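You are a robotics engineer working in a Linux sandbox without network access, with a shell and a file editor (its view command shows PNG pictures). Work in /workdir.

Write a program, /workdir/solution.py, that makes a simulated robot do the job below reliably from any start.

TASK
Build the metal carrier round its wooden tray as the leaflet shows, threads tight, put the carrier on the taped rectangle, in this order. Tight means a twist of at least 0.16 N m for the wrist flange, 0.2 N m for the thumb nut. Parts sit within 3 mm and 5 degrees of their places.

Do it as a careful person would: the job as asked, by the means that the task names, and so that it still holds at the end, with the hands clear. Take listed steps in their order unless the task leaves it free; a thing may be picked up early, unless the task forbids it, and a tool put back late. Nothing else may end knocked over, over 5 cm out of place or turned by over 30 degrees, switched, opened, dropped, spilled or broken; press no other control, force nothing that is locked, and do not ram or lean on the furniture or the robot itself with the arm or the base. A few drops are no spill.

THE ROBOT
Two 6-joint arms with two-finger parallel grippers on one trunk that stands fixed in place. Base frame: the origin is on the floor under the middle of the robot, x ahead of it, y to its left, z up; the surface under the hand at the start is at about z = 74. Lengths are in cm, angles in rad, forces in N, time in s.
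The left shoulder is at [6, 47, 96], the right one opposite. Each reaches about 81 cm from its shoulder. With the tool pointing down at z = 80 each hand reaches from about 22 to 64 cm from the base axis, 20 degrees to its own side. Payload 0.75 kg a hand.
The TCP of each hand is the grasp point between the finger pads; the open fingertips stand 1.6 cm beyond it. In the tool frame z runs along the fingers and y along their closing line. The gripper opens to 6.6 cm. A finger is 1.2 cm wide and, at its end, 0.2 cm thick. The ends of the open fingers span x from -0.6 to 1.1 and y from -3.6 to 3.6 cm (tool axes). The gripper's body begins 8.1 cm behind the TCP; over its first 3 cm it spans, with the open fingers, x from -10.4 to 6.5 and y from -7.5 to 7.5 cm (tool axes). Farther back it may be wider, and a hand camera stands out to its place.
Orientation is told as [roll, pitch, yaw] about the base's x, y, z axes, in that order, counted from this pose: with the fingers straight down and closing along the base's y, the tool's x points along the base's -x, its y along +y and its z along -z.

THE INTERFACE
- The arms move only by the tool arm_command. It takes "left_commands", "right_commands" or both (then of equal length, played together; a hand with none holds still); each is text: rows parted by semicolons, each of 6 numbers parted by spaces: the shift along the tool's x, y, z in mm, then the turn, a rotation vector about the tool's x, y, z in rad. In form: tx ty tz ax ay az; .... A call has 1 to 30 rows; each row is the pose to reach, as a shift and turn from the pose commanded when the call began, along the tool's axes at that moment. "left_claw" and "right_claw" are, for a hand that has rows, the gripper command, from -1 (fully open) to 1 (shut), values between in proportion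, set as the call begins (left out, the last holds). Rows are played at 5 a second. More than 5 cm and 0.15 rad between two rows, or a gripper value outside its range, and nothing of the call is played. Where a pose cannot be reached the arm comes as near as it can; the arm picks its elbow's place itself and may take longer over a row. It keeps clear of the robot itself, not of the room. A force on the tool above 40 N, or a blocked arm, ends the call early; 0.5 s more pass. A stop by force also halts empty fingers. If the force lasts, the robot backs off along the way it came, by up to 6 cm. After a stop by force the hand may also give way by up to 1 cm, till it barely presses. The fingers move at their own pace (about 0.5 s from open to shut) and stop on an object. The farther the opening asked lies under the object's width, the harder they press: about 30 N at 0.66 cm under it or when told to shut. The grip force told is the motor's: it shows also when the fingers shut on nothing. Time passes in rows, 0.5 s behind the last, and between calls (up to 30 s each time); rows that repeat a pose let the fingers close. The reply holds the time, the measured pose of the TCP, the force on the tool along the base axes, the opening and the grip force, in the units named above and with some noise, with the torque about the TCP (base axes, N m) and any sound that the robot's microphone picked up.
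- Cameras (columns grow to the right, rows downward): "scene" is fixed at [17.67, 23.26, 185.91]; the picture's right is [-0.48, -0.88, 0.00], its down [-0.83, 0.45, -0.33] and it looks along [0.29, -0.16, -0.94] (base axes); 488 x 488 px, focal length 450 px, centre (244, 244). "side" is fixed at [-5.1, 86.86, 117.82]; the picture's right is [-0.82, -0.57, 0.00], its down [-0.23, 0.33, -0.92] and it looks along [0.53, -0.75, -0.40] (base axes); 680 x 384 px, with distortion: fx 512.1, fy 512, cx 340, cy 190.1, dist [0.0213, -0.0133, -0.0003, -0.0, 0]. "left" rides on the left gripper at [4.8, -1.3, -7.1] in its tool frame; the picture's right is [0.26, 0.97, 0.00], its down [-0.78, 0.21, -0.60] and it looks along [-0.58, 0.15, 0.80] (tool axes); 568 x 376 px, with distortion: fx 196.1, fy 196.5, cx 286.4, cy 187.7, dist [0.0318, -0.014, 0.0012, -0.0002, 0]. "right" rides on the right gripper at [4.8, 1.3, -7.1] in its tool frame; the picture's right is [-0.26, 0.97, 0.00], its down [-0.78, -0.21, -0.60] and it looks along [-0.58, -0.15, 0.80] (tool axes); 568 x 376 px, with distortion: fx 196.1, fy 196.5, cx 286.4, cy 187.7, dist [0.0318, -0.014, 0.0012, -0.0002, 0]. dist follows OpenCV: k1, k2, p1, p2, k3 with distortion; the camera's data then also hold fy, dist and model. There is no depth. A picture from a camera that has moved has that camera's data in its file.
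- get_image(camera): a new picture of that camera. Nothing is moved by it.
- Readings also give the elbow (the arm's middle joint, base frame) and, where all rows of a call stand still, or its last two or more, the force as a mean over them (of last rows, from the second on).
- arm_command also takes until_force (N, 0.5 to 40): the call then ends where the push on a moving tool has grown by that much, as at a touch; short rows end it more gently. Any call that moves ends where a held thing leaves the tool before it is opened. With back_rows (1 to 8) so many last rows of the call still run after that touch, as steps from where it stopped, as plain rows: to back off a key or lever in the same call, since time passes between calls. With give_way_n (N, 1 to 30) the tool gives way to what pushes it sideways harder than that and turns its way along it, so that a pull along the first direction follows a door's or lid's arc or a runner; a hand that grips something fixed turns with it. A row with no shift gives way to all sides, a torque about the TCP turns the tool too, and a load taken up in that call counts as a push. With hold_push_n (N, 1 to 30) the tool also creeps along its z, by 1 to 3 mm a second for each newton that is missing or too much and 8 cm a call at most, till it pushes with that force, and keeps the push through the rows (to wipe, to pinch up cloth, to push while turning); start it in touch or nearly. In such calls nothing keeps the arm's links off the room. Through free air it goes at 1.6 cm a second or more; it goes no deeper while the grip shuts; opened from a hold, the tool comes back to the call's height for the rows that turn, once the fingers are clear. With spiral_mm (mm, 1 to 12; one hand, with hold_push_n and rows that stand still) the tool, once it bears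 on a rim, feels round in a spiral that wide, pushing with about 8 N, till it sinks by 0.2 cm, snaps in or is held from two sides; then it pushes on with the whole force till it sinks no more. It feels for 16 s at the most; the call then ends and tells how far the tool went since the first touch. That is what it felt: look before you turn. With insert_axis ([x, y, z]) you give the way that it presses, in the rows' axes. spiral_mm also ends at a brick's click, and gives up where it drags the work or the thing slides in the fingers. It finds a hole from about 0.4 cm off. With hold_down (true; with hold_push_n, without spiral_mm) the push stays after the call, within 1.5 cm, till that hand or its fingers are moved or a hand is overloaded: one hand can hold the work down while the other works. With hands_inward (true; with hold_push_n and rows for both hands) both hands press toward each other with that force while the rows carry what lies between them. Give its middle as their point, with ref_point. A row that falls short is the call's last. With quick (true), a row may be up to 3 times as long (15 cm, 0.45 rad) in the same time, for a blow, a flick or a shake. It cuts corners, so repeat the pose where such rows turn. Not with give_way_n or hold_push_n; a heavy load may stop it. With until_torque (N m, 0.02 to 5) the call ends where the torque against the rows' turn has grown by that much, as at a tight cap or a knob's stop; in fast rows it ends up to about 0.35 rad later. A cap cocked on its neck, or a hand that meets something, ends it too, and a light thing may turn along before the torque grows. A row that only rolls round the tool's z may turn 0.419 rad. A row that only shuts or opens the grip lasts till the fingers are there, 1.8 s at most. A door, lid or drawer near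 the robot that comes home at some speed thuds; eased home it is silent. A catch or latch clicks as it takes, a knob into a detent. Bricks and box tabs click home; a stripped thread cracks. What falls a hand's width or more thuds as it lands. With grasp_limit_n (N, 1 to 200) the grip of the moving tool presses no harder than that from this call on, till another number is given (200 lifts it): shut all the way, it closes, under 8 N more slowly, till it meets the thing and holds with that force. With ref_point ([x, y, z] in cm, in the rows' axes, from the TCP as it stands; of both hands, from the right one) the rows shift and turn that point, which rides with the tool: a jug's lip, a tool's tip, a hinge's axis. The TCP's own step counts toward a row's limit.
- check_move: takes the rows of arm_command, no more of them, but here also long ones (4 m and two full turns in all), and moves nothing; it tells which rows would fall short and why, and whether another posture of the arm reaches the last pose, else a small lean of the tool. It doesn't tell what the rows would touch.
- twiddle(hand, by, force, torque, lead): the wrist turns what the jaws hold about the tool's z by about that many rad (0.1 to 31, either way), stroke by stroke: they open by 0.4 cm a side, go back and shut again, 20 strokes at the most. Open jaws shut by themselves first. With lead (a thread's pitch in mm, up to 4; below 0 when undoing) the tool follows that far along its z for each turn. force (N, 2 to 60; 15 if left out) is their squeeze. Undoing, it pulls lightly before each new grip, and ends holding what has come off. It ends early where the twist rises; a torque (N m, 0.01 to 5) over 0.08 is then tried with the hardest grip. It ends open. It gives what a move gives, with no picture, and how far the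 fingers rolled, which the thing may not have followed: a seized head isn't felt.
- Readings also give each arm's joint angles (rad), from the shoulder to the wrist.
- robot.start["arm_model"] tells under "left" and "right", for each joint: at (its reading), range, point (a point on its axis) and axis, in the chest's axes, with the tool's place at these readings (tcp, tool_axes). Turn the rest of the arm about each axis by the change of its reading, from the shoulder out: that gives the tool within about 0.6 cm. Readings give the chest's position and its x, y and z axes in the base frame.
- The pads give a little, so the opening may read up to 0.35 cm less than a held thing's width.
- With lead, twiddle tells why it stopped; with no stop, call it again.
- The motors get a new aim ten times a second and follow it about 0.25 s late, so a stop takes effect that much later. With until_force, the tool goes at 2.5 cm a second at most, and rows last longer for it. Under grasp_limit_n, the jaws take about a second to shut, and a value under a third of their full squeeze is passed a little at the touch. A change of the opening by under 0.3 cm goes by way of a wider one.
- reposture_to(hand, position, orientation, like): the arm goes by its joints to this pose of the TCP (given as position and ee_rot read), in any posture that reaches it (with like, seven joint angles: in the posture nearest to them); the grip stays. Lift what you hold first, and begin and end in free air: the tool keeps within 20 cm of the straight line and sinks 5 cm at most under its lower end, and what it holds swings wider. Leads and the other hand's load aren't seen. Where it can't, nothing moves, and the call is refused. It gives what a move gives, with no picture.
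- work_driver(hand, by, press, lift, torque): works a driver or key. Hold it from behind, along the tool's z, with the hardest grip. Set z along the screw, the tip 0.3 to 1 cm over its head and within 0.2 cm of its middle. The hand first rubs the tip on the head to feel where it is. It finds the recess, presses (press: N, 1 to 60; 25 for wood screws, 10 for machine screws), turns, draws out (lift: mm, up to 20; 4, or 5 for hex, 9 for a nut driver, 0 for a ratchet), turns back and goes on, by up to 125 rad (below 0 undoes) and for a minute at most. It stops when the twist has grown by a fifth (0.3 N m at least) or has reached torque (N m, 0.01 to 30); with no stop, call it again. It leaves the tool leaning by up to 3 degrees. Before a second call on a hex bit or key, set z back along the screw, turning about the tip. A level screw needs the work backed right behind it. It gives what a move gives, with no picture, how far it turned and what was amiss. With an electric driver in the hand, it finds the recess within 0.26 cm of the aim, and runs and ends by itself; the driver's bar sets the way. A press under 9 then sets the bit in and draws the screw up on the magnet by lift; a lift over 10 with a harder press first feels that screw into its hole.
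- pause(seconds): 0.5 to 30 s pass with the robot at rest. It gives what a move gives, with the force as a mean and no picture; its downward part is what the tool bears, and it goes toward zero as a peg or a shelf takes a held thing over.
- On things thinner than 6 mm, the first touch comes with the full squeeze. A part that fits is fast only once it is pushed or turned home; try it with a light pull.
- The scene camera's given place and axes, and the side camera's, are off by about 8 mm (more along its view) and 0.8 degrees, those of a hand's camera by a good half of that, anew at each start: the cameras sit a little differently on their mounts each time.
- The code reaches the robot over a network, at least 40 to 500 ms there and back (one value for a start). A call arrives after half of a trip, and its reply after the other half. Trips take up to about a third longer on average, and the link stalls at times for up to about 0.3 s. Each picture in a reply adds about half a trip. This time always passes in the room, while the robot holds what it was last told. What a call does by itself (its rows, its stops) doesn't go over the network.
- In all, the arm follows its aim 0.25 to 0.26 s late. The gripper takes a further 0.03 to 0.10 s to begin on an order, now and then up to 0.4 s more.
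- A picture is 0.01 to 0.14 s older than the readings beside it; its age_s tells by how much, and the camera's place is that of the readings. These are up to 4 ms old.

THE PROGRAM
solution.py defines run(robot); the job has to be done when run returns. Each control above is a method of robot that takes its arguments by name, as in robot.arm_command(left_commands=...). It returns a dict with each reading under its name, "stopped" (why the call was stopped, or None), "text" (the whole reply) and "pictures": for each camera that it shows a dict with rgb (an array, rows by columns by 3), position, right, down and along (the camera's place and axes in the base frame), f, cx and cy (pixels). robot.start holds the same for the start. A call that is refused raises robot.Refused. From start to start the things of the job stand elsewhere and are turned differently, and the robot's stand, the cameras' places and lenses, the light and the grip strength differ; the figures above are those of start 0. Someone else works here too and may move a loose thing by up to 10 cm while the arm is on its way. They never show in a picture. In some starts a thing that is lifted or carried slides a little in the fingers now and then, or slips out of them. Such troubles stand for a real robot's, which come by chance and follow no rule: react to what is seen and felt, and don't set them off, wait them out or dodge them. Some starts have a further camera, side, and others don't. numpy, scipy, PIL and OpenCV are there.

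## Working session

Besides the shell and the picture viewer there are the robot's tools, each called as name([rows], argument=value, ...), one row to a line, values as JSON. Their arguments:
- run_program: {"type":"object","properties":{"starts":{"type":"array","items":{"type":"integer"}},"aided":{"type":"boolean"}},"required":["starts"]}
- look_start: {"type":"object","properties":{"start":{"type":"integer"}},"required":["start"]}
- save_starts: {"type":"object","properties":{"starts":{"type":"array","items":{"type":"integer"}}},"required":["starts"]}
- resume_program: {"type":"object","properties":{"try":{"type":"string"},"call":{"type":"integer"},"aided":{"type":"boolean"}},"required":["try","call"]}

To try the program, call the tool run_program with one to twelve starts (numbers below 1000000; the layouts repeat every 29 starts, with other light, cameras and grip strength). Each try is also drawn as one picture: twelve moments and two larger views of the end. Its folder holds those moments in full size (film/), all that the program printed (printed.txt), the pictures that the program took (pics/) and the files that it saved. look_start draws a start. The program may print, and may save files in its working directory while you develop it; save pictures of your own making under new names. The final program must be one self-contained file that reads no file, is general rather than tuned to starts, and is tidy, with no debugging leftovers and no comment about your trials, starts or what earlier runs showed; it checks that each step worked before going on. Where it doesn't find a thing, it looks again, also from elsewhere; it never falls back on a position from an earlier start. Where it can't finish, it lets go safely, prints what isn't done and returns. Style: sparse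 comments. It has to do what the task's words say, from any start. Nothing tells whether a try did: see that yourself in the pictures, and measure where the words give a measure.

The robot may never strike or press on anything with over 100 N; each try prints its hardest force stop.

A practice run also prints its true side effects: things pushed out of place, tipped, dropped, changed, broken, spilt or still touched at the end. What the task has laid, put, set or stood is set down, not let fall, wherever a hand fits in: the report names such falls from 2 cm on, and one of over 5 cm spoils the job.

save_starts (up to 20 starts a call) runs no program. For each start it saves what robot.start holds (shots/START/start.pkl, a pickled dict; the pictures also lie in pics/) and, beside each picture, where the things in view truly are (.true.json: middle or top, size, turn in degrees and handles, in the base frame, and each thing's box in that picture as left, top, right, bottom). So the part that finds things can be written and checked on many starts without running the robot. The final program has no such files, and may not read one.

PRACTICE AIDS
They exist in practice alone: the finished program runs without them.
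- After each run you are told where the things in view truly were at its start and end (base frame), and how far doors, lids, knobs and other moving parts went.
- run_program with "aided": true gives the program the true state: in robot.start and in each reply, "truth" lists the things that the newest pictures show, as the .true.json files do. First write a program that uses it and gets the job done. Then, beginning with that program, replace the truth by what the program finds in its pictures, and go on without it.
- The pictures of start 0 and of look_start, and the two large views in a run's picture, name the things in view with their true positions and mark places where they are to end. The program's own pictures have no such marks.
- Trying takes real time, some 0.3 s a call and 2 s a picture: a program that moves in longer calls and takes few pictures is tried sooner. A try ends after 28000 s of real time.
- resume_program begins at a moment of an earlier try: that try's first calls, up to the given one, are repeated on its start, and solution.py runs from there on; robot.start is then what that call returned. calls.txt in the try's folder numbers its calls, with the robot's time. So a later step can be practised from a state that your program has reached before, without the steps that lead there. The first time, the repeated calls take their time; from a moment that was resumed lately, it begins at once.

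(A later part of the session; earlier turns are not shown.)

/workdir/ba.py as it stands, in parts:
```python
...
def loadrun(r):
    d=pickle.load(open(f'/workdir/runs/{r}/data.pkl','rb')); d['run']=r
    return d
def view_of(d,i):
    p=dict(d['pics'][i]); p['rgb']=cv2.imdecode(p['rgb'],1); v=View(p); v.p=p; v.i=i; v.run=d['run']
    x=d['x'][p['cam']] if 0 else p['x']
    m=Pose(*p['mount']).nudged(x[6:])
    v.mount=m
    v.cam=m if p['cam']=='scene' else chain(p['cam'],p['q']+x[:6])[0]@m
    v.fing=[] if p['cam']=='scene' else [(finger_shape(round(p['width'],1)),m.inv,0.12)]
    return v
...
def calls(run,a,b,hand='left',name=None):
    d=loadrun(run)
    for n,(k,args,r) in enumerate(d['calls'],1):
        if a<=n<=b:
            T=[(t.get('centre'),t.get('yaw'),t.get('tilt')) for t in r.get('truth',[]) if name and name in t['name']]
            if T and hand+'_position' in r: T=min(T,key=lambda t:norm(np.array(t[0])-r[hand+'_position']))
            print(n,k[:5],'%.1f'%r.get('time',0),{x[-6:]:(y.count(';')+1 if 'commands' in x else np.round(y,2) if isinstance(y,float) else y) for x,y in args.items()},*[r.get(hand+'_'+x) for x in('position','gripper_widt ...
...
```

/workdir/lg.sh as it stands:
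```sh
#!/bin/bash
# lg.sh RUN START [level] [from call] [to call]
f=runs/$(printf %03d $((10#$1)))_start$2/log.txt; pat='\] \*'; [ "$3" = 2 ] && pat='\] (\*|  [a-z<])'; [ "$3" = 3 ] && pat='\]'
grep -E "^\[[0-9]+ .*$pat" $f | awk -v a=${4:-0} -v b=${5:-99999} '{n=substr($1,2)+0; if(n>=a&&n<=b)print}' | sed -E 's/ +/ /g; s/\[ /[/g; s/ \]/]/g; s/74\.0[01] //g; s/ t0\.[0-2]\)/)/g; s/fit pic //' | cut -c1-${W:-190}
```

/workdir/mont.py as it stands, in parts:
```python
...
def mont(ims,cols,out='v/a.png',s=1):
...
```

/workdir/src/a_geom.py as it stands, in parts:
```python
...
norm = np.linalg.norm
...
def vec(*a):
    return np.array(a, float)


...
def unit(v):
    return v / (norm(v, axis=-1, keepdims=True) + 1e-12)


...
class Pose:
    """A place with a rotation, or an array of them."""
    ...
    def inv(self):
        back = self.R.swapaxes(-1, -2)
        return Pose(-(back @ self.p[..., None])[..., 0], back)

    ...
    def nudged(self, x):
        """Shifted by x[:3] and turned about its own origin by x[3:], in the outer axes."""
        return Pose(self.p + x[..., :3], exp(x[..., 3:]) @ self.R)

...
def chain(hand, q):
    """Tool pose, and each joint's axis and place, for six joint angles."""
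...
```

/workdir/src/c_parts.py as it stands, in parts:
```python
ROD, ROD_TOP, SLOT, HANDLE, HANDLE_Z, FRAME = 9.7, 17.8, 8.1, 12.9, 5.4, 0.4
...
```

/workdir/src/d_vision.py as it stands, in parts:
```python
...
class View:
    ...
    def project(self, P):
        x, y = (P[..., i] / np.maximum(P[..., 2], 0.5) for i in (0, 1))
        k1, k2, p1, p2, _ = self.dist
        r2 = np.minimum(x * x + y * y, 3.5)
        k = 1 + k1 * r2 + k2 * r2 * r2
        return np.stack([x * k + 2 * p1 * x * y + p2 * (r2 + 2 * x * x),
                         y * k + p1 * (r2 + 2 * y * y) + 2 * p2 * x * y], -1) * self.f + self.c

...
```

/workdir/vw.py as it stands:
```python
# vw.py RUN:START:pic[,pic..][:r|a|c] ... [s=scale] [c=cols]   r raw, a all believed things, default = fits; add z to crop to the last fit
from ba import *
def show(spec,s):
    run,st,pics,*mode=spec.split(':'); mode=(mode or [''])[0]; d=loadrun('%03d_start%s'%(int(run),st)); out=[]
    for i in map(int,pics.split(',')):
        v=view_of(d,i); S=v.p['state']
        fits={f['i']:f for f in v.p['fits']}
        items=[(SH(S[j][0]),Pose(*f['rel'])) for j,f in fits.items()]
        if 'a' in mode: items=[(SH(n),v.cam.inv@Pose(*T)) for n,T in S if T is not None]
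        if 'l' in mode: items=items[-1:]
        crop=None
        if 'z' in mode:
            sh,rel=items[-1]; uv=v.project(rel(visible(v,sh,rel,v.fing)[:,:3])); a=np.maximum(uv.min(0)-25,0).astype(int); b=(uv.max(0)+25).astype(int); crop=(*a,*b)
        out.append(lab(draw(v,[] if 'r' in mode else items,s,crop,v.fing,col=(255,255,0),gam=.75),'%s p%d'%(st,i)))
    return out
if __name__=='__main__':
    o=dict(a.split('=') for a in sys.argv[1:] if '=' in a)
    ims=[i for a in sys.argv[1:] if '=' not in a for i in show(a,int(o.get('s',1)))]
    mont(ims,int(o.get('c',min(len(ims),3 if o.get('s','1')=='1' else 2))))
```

View /workdir/v/a.png

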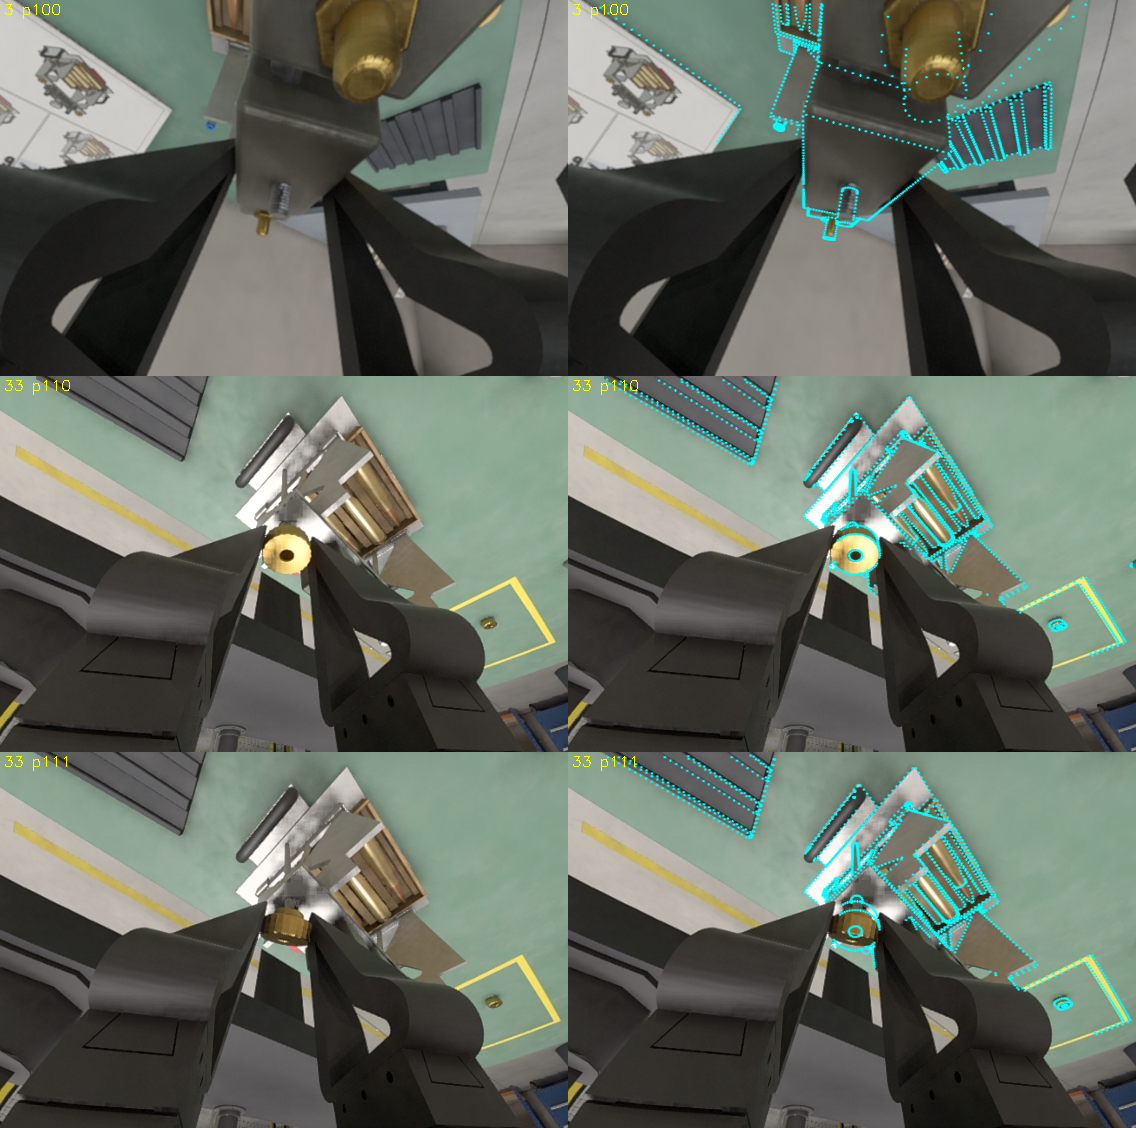

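```bash
cd /workdir && W=170 ./lg.sh 9 33 2 283 443 | grep -v settle; echo; W=170 ./lg.sh 9 1 2 258 395 | grep -v settle
```

```text
[283 490s p82] * installed plate [0.00 -0.07 0.09|0.1 1.6 -0.1] T[8.37 -0.01 7.9] y-180 t2
[283 490s p82] * STEP 6 the head
[283 490s p82] * take left head (31.43 -5.17 y88.8) lean15 skew0 cost0.3
[295 518s p84] taken w3.75 F[3. -7. -11.] inhand [0.04 -0.06 0.11|0.2 0.1 0.1] T[28. -6.86 4.7] y-177 t0
[297 524s p85] sight head [0.11 -0.01 3.47|0.1 0.5 0.5] w3.75 F[12. -13. -3.] T[0.25 0.02 21.1] y0 t1
[299 526s p86] sight head [0.21 -0.08 2.94|0.1 0.0 0.1] w3.75 F[11. -11. -1.] T[0.26 -0.08 20.6] y0 t0
[302 530s p86] aligned [-0.04 -0.02 2.66|-0.3 0.1 -0.1]
[307 543s p86] lower False calls 5 [0.15 0.00 0.85|-0.4 -0.8 0.2] w3.75 F[9. -6. 5.]
[309 546s p87] sight head [0.10 -0.03 2.96|0.2 0.0 0.5] w3.75 F[-0. 0. -12.] T[0.15 0.01 20.6] y0 t0
[310 547s p87] aligned [0.01 -0.02 2.86|0.3 -0.4 0.1]
[315 560s p87] lower False calls 5 [0.05 0.04 0.83|-0.3 -0.8 0.2] w3.75 F[8. -6. 9.]
[317 562s p88] sight head [0.09 -0.04 3.03|0.4 0.0 0.5] w3.75 F[-1. 0. -11.] T[0.05 0.01 20.7] y0 t0
[326 576s p88] aligned [-0.02 -0.13 2.67|-0.2 0.0 -0.2]
[331 589s p88] lower False calls 5 [0.10 0.05 0.83|-0.6 -1.2 0.2] w3.75 F[7. -5. 4.]
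[333 592s p89] sight head [0.12 0.00 3.01|0.6 0.1 0.4] w3.75 F[-0. 1. -12.] T[0.15 0.01 20.7] y0 t0
[336 597s p89] aligned [-0.03 -0.03 3.04|-0.1 0.1 0.0]
[339 607s p89] lower False calls 3 [0.09 -0.12 2.48|-0.5 -0.6 -0.1] w3.75 F[13. -10. 2.]
[341 608s p90] sight head [0.41 0.22 3.23|0.5 -0.1 -0.3] w3.75 F[3. -2. -10.] T[0.44 0.23 20.9] y-1 t0
[343 610s p91] sight head [0.23 0.05 3.02|0.3 0.2 -0.0] w3.75 F[11. -11. -2.] T[0.25 0.02 20.6] y-1 t0
[344 611s p91] aligned [0.02 0.00 3.03|0.0 -0.0 0.0]
[349 625s p91] lower False calls 5 [0.07 0.04 0.84|-0.4 -0.9 0.2] w3.75 F[7. -6. 6.]
[350 627s p91] * TROUBLE the head does not go into its place lay<install<persist
[352 628s p92] sight head [0.19 -0.09 3.75|-0.1 0.2 -0.1] w3.75 F[-7. 7. -9.] T[0.16 -0.09 21.4] y-1 t1
[354 630s p93] sight head [0.26 -0.03 2.56|-0.4 0.4 0.3] w3.75 F[1. -1. 1.] T[0.26 -0.08 20.2] y0 t1
[363 644s p93] aligned [0.06 -0.01 2.78|0.0 -0.0 0.1]
[368 657s p93] lower False calls 5 [0.08 0.07 0.85|-0.3 -0.8 0.2] w3.75 F[8. -4. 4.]
[370 660s p94] sight head [0.09 0.03 3.16|0.5 0.0 0.4] w3.75 F[-0. 1. -12.] T[0.15 0.01 20.8] y0 t0
[374 666s p94] aligned [-0.06 -0.01 2.77|-0.1 0.1 0.2]
[381 688s p94] lower False calls 7 [0.17 0.03 0.77|-0.4 -0.8 0.1] w3.75 F[9. -7. 6.]
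[383 690s p95] sight head [0.12 0.06 3.22|0.5 0.1 -0.1] w3.75 F[-1. 1. -11.] T[0.05 0.01 20.9] y-1 t0
[389 700s p95] aligned [-0.01 -0.02 2.96|-0.2 0.0 -0.0]
[394 713s p95] lower False calls 5 [0.17 -0.05 0.88|-0.6 -1.1 0.1] w3.75 F[7. -5. 4.]
[396 715s p96] sight head [0.13 0.09 3.07|0.8 0.1 0.4] w3.75 F[-1. 0. -11.] T[0.04 0.01 20.7] y1 t1
[400 721s p96] aligned [-0.00 0.05 2.94|0.0 -0.1 0.1]
[407 743s p96] lower False calls 7 [0.24 -0.03 0.93|-0.7 -1.3 0.0] w3.75 F[11. -9. 7.]
[409 746s p97] sight head [0.13 0.15 3.08|1.3 0.2 0.1] w3.75 F[-0. 0. -12.] T[0.04 0.01 20.7] y0 t1
[412 751s p97] aligned [0.04 -0.00 2.68|-0.3 0.0 -0.1]
[417 764s p97] lower False calls 5 [0.12 0.03 0.90|-0.4 -0.8 0.2] w3.75 F[7. -5. 9.]
[418 767s p97] * TROUBLE the head does not go into its place lay<install<persist
[420 768s p98] sight head [0.21 -0.01 3.84|-0.0 0.5 -0.3] w3.75 F[-12. 11. -7.] T[0.15 -0.08 21.4] y0 t1
[422 770s p99] sight head [0.15 0.10 3.07|0.3 -0.2 0.2] w3.75 F[4. -5. -0.] T[0.14 0.01 20.6] y0 t0
[425 775s p99] aligned [-0.02 -0.03 2.76|-0.1 0.0 -0.1]
[430 788s p99] lower False calls 5 [0.14 -0.00 0.93|-0.7 -1.2 0.2] w3.75 F[10. -7. 8.]
[432 790s p100] sight head [0.16 0.08 3.03|1.0 0.1 0.0] w3.75 F[-0. 1. -12.] T[0.15 -0.08 20.6] y0 t1
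[433 792s p100] aligned [0.01 0.01 2.69|-0.3 0.1 0.1]
[438 805s p100] lower True calls 5 [0.17 -0.04 0.16|-0.2 -0.5 -0.0] w3.75 F[13. -10. 1.]
[439 805s p101] sight head [0.15 0.10 0.11|1.1 -0.2 -0.2] w3.75 F[13. -10. 1.] T[0.04 0.01 17.7] y0 t0
[443 810s p102] * installed head [0.16 0.06 0.08|0.6 -0.3 0.0] T[0.04 0.01 17.7] y0 t0
[443 810s p102] * STEP 7 the thumb nuts
[443 810s p102] * take left nut (60.90 13.61 y-0.0) lean-30 skew0 cost0.9

[258 566s p77] * installed cartridge [-0.05 -0.13 0.01|-0.0 -0.5 -2.3] T[0.08 6.75 1.7] y91 t91
[258 566s p77] * STEP 5 the side plates
[258 566s p77] * take left plate (66.39 43.45 75.00 y148.3) lean30 skew0 cost3.4
[268 589s p80] taken w0.34 F[-1. -0. -9.] inhand [0.35 -0.01 -0.05|-0.0 0.5 -0.1] T[25.15 -25.25 8.5] y-111 t0
[273 601s p82] sight plate [-0.03 0.28 3.33|0.9 -0.2 0.3] w0.34 F[8. -12. -3.] T[-8.19 0.05 11.4] y-180 t1
[276 606s p84] sight plate [-0.14 0.51 2.28|0.6 -0.6 0.0] w0.34 F[2. -2. 5.] T[-8.25 0.34 10.3] y-180 t1
[280 612s p86] sight plate [-0.15 0.53 2.22|0.5 0.1 0.3] w0.34 F[1. -2. 3.] T[-8.17 0.46 10.2] y-180 t0
[284 619s p88] sight plate [-0.09 0.52 2.23|0.7 -0.2 0.0] w0.34 F[0. -2. 4.] T[-8.17 0.46 10.2] y-180 t1
[295 643s p88] aligned [0.11 -0.04 2.50|0.0 -0.1 0.4]
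[297 652s p88] lower False calls 2 [0.21 -0.11 2.22|-0.9 -0.6 -0.1] w0.34 F[7. -9. -0.]
[300 654s p90] sight plate [-0.37 0.18 2.95|0.3 0.7 0.0] w0.34 F[-0. -1. -9.] T[-8.41 0.11 11.] y-180 t1
[303 659s p92] sight plate [-0.06 0.19 2.32|0.1 -0.1 -0.0] w0.34 F[1. -2. 4.] T[-8.11 0.17 10.3] y-180 t0
[312 679s p92] aligned [-0.05 0.24 2.33|0.5 -0.0 -0.1]
[314 688s p92] lower False calls 2 [0.20 -0.04 2.20|-0.6 -0.4 0.2] w0.34 F[8. -10. -0.]
[317 690s p94] sight plate [-0.26 0.28 2.90|0.4 0.5 0.1] w0.34 F[0. 0. -10.] T[-8.33 0.23 10.9] y-180 t1
[320 694s p96] sight plate [-0.21 0.26 2.38|0.4 0.2 0.3] w0.34 F[0. -2. 4.] T[-8.23 0.25 10.4] y-180 t0
[329 714s p96] aligned [-0.10 0.03 2.51|0.1 0.1 -0.2]
[331 723s p96] lower False calls 2 [0.18 0.03 2.25|-0.8 -0.6 0.4] w0.34 F[7. -11. -1.]
[334 726s p98] sight plate [-0.35 0.09 3.03|-0.1 0.7 0.3] w0.34 F[1. -0. -10.] T[-8.31 0.13 11.1] y-180 t1
[337 730s p100] sight plate [0.09 0.37 2.27|0.5 -0.4 0.1] w0.34 F[0. -1. 3.] T[-8.04 0.28 10.3] y-180 t0
[341 736s p102] sight plate [-0.03 0.39 2.35|0.5 -0.1 0.3] w0.34 F[0. 0. 4.] T[-8.13 0.27 10.3] y-180 t0
[344 740s p104] sight plate [0.02 0.23 2.47|0.3 -0.3 -0.2] w0.34 F[2. -4. -8.] T[-8.11 0.17 10.5] y-180 t0
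[348 749s p104] aligned [-0.08 -0.01 2.46|0.0 0.1 -0.1]
[350 758s p104] lower False calls 2 [0.23 -0.09 2.22|-0.8 -0.6 0.5] w0.34 F[8. -7. -1.]
[353 761s p106] sight plate [-0.35 0.12 2.89|0.2 0.6 0.5] w0.34 F[2. 1. -10.] T[-8.41 0.11 10.9] y-180 t1
[356 765s p108] sight plate [0.00 0.27 2.40|0.4 0.1 0.4] w0.34 F[1. -1. 5.] T[-8.02 0.19 10.4] y-180 t0
[365 785s p108] aligned [0.10 -0.01 2.49|-0.1 -0.3 -0.0]
[367 794s p108] lower False calls 2 [0.23 0.07 1.95|-0.0 -0.4 0.0] w0.34 F[8. -11. -2.]
[368 797s p108] * TROUBLE the plate does not go into its place lay<install<persist
[374 809s p110] sight plate [-0.33 1.33 3.58|4.2 0.4 0.2] w0.34 F[2. 0. -10.] T[-8.33 0.74 11.6] y-180 t5
[378 815s p112] sight plate [-0.15 0.35 2.36|0.9 -0.0 0.1] w0.34 F[0. -0. 4.] T[-8.23 0.25 10.3] y-180 t1
[381 819s p114] sight plate [-0.09 0.17 2.43|0.5 -0.1 0.2] w0.34 F[6. -8. -4.] T[-8.19 0.05 10.4] y-180 t0
[384 827s p114] aligned [-0.04 -0.01 2.54|0.2 0.2 0.0]
[388 834s p114] lower True calls 4 [0.16 0.02 0.10|0.0 -0.3 0.0] w0.34 F[2. -2. 7.]
[390 834s p116] sight plate [-0.03 0.08 -0.05|0.1 -0.3 0.0] w0.34 F[2. -2. 7.] T[-8.1 0.07 7.9] y-180 t0
[395 841s p118] * installed plate [0.03 -0.01 0.06|-0.2 -0.0 -0.1] T[-8.1 0.07 7.9] y-180 t0
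[395 841s p118] * take left plate (70.77 41.11 75.00 y148.1) lean30 skew18 cost11.3
```

```bash
cd /workdir && python - <<'E'
from ba import *
calls('009_start33',299,316,'left')
calls('009_start33',432,440,'left')
calls('009_start33',470,486,'left')
E
python vw.py 9:33:86,87:r 9:33:100,101:r s=1 c=2
```

```text
299 get_i 0.0 {'camera': 'left'} None None None None  
300 arm_c 527.2 {'mmands': 2} [39.94, 22.3, 94.89] 3.75 24.3 [5.5, -6.8, -0.2]  
301 arm_c 528.3 {'mmands': 3} [40.04, 22.21, 95.47] 3.75 23.8 [-6.7, 6.5, -9.3]  
302 arm_c 530.3 {'mmands': 7} [40.06, 22.19, 94.82] 3.75 24.5 [2.4, -2.7, 2.0]  
303 arm_c 531.9 {'mmands': 5} [40.06, 22.25, 93.88] 3.75 24.5 [2.1, -1.0, 2.7]  
304 arm_c 533.6 {'mmands': 6} [40.04, 22.25, 93.05] 3.75 24.0 [3.9, -3.8, 9.2]  
305 arm_c 535.4 {'mmands': 6} [40.04, 22.27, 93.03] 3.75 23.9 [2.0, -2.0, 20.2]  
306 arm_c 541.9 {'mmands': 30} [40.22, 22.17, 93.0] 3.75 24.6 [9.1, -6.2, 5.8]  
307 arm_c 542.7 {'mmands': 1} [40.22, 22.17, 93.01] 3.75 23.4 [9.1, -5.5, 5.2]  
308 arm_c 545.5 {'mmands': 11} [40.08, 22.14, 95.11] 3.75 24.2 [-0.5, 0.5, -11.6]  
309 get_i 0.0 {'camera': 'left'} None None None None  
310 arm_c 547.1 {'mmands': 3} [40.13, 22.08, 94.98] 3.75 23.7 [4.3, -5.1, 0.7]  
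311 arm_c 549.1 {'mmands': 7} [40.08, 22.24, 93.83] 3.75 24.2 [0.3, -0.2, -0.9]  
312 arm_c 550.8 {'mmands': 6} [40.11, 22.18, 93.01] 3.75 24.1 [-2.6, 2.1, 5.0]  
313 arm_c 552.6 {'mmands': 6} [40.16, 22.17, 92.99] 3.75 24.3 [1.5, -2.4, 21.3]  
314 arm_c 559.2 {'mmands': 30} [40.22, 22.13, 92.95] 3.75 24.4 [9.0, -7.3, 8.1]  
315 arm_c 559.9 {'mmands': 1} [40.22, 22.13, 92.95] 3.75 24.2 [8.0, -5.7, 8.7]  
316 arm_c 562.5 {'mmands': 10} [40.08, 22.08, 95.14] 3.75 23.8 [-0.9, 0.2, -11.1]  
432 get_i 0.0 {'camera': 'left'} None None None None  
433 arm_c 792.0 {'mmands': 3} [40.73, 21.68, 94.4] 3.75 24.0 [-11.4, 9.9, -7.3]  
434 arm_c 793.7 {'mmands': 6} [40.66, 21.75, 93.47] 3.75 24.1 [4.1, -2.1, 2.0]  
435 arm_c 795.5 {'mmands': 6} [40.7, 21.83, 92.65] 3.75 23.4 [1.5, -1.1, 7.5]  
436 arm_c 797.2 {'mmands': 6} [40.73, 21.83, 92.63] 3.75 23.7 [-1.7, -0.1, 21.1]  
437 arm_c 803.8 {'mmands': 30} [40.93, 21.64, 91.86] 3.75 24.3 [12.6, -9.6, 2.0]  
438 arm_c 804.8 {'mmands': 2} [40.88, 21.67, 91.87] 3.75 23.7 [13.4, -10.2, 1.1]  
439 get_i 0.0 {'camera': 'left'} None None None None  
440 arm_c 806.0 {'mmands': 2} [40.87, 21.65, 91.88] 3.75 23.6 [-4.4, 5.7, -5.6]  
470 arm_c 855.5 {'mmands': 20} [40.56, 32.08, 95.31] 2.51 23.7 [11.5, -5.0, -0.1]  
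471 get_i 0.0 {'camera': 'left'} None None None None  
472 arm_c 857.7 {'mmands': 6} [41.58, 31.65, 94.95] 2.51 23.8 [-11.9, 5.4, -3.3]  
473 arm_c 858.8 {'mmands': 3} [41.69, 31.6, 94.31] 2.51 23.5 [2.0, 0.2, 4.8]  
474 get_i 0.0 {'camera': 'left'} None None None None  
475 arm_c 860.2 {'mmands': 2} [41.62, 31.6, 94.26] 2.51 24.1 [-2.5, 0.6, -0.5]  
476 arm_c 862.0 {'mmands': 6} [41.66, 31.6, 93.66] 2.51 23.8 [0.4, -0.1, 11.4]  
477 get_i 0.0 {'camera': 'left'} None None None None  
478 arm_c 871.5 {'mmands': 3, 'push_n': 5, 'ral_mm': 3} [41.16, 31.55, 92.85] 2.44 23.9 [-2.1, -0.1, 0.2] stopped in row 3 (left hand): it sank and bears again, or is held from two sides; the commanded pose is now the measured one 
479 get_i 0.0 {'camera': 'left'} None None None None  
480 twidd 920.3 {'hand': 'left', 'by': np.float64(6.3), 'force': 15, 'torque': np.float64(0.3), 'lead': np.float64(1.5)} [41.41, 32.0, 91.26] 0.88 13.9 [1.3, -0.9, 4.8] the grip shut on nothing 
481 arm_c 921.2 {'mmands': 2} [41.41, 31.99, 91.25] 0.87 14.3 [0.9, -0.2, -1.9]  
482 get_i 0.0 {'camera': 'left'} None None None None  
483 arm_c 923.8 {'mmands': 8} [42.79, 31.48, 91.3] 0.86 14.2 [-15.0, 9.9, -0.9]  
484 twidd 967.4 {'hand': 'left', 'by': 25, 'force': 15, 'torque': np.float64(0.3), 'lead': np.float64(1.5)} [43.45, 31.39, 91.95] 6.62 0.2 [-6.4, 2.7, -1.8] the force on the tool changed by as much as was asked; the commanded pose is now the measured one 
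485 arm_c 968.3 {'mmands': 2} [43.35, 31.36, 92.2] 6.61 0.0 [-1.7, 0.3, -4.4]  
486 get_i 0.0 {'camera': 'left'} None None None None  
```

View /workdir/runs/009_start33/film.png

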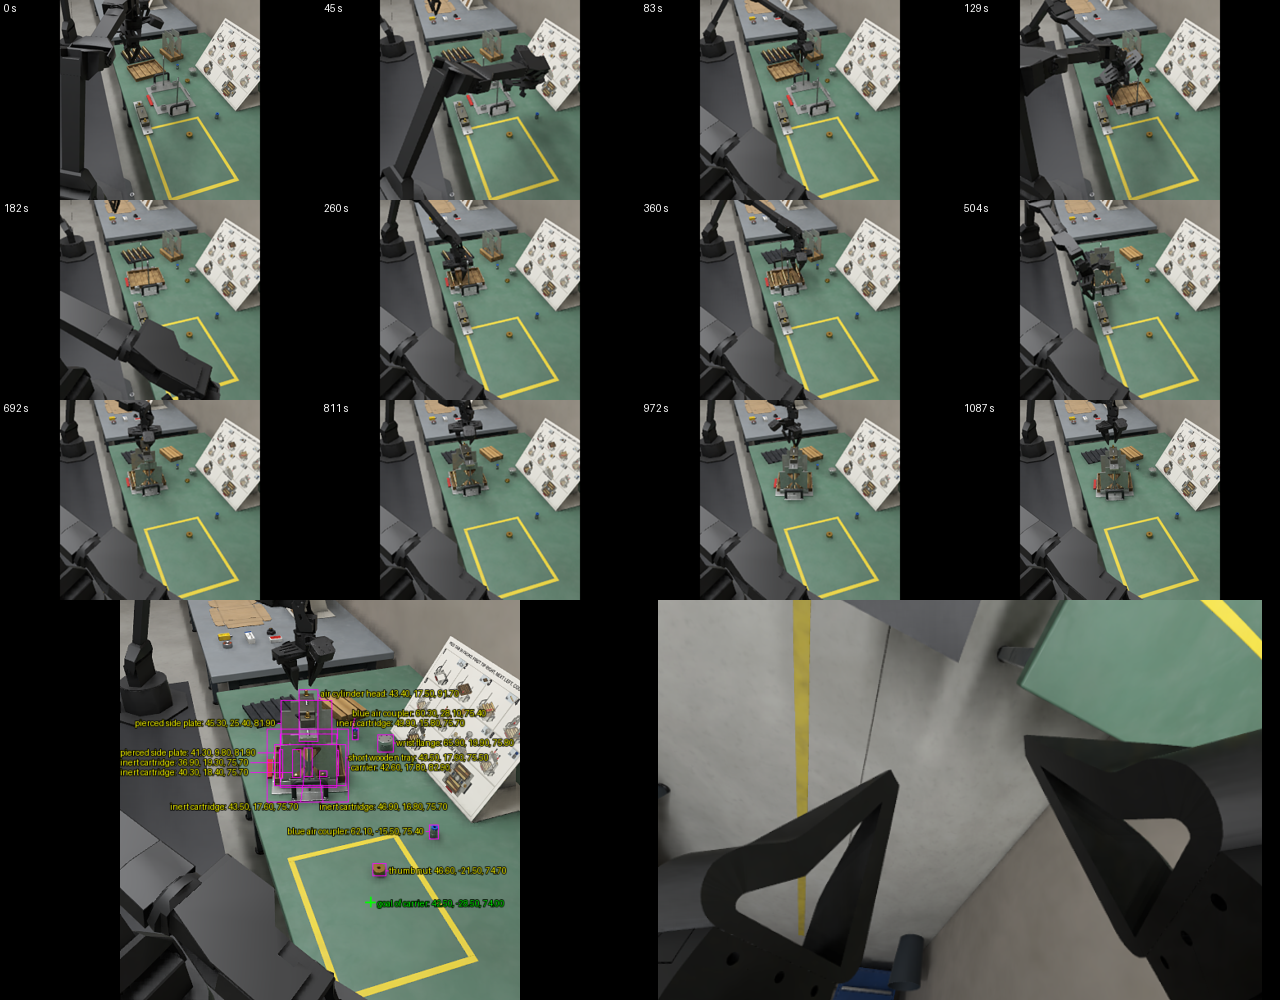

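```bash
cd /workdir && python - <<'E'
from ba import *
import glob
out=[]
C=[]
for r in sorted(glob.glob('runs/009*'))+sorted(glob.glob('runs/008*')):
    d=loadrun(r[5:])
    for i,p in enumerate(d['pics']):
        if p['cam']=='scene': continue
        S=dict((n,T) for n,T in p['state'][::-1])
        if S['carrier'] is None: continue
        cam=chain(p['cam'],p['q']+p['x'][:6])[0]@Pose(*p['mount']).nudged(p['x'][6:])
        for s in (-1,1):
            P=cam.inv(Pose(*S['carrier'])(vec(s*ROD,0,16.5)))
            dd=unit(cam.R@P)
            if P[2]>3 and abs(P[0]/P[2])<1.2 and -.85<P[1]/P[2]<.1 and abs(dd[2])<.8: C.append((norm(P),r[5:],i,s))
C.sort()
for dist,r,i,s in C[:15]:
    v=view_of(loadrun(r),i); T=Pose(*v.p['state'][2][1]); u=v.project(v.cam.inv(T(vec(s*ROD,0,16.5)))).astype(int)
    im=np.pad(v.rgb,((50,50),(50,50),(0,0)))[u[1]+10:u[1]+90,u[0]+10:u[0]+90,::-1]
    out.append(lab(cv2.resize(im,None,fx=3,fy=3,interpolation=cv2.INTER_CUBIC),'%s %d %.0f'%(r[2]+r[9:],i,dist)))
mont(out,5)
E
```

```text
(no output)
```

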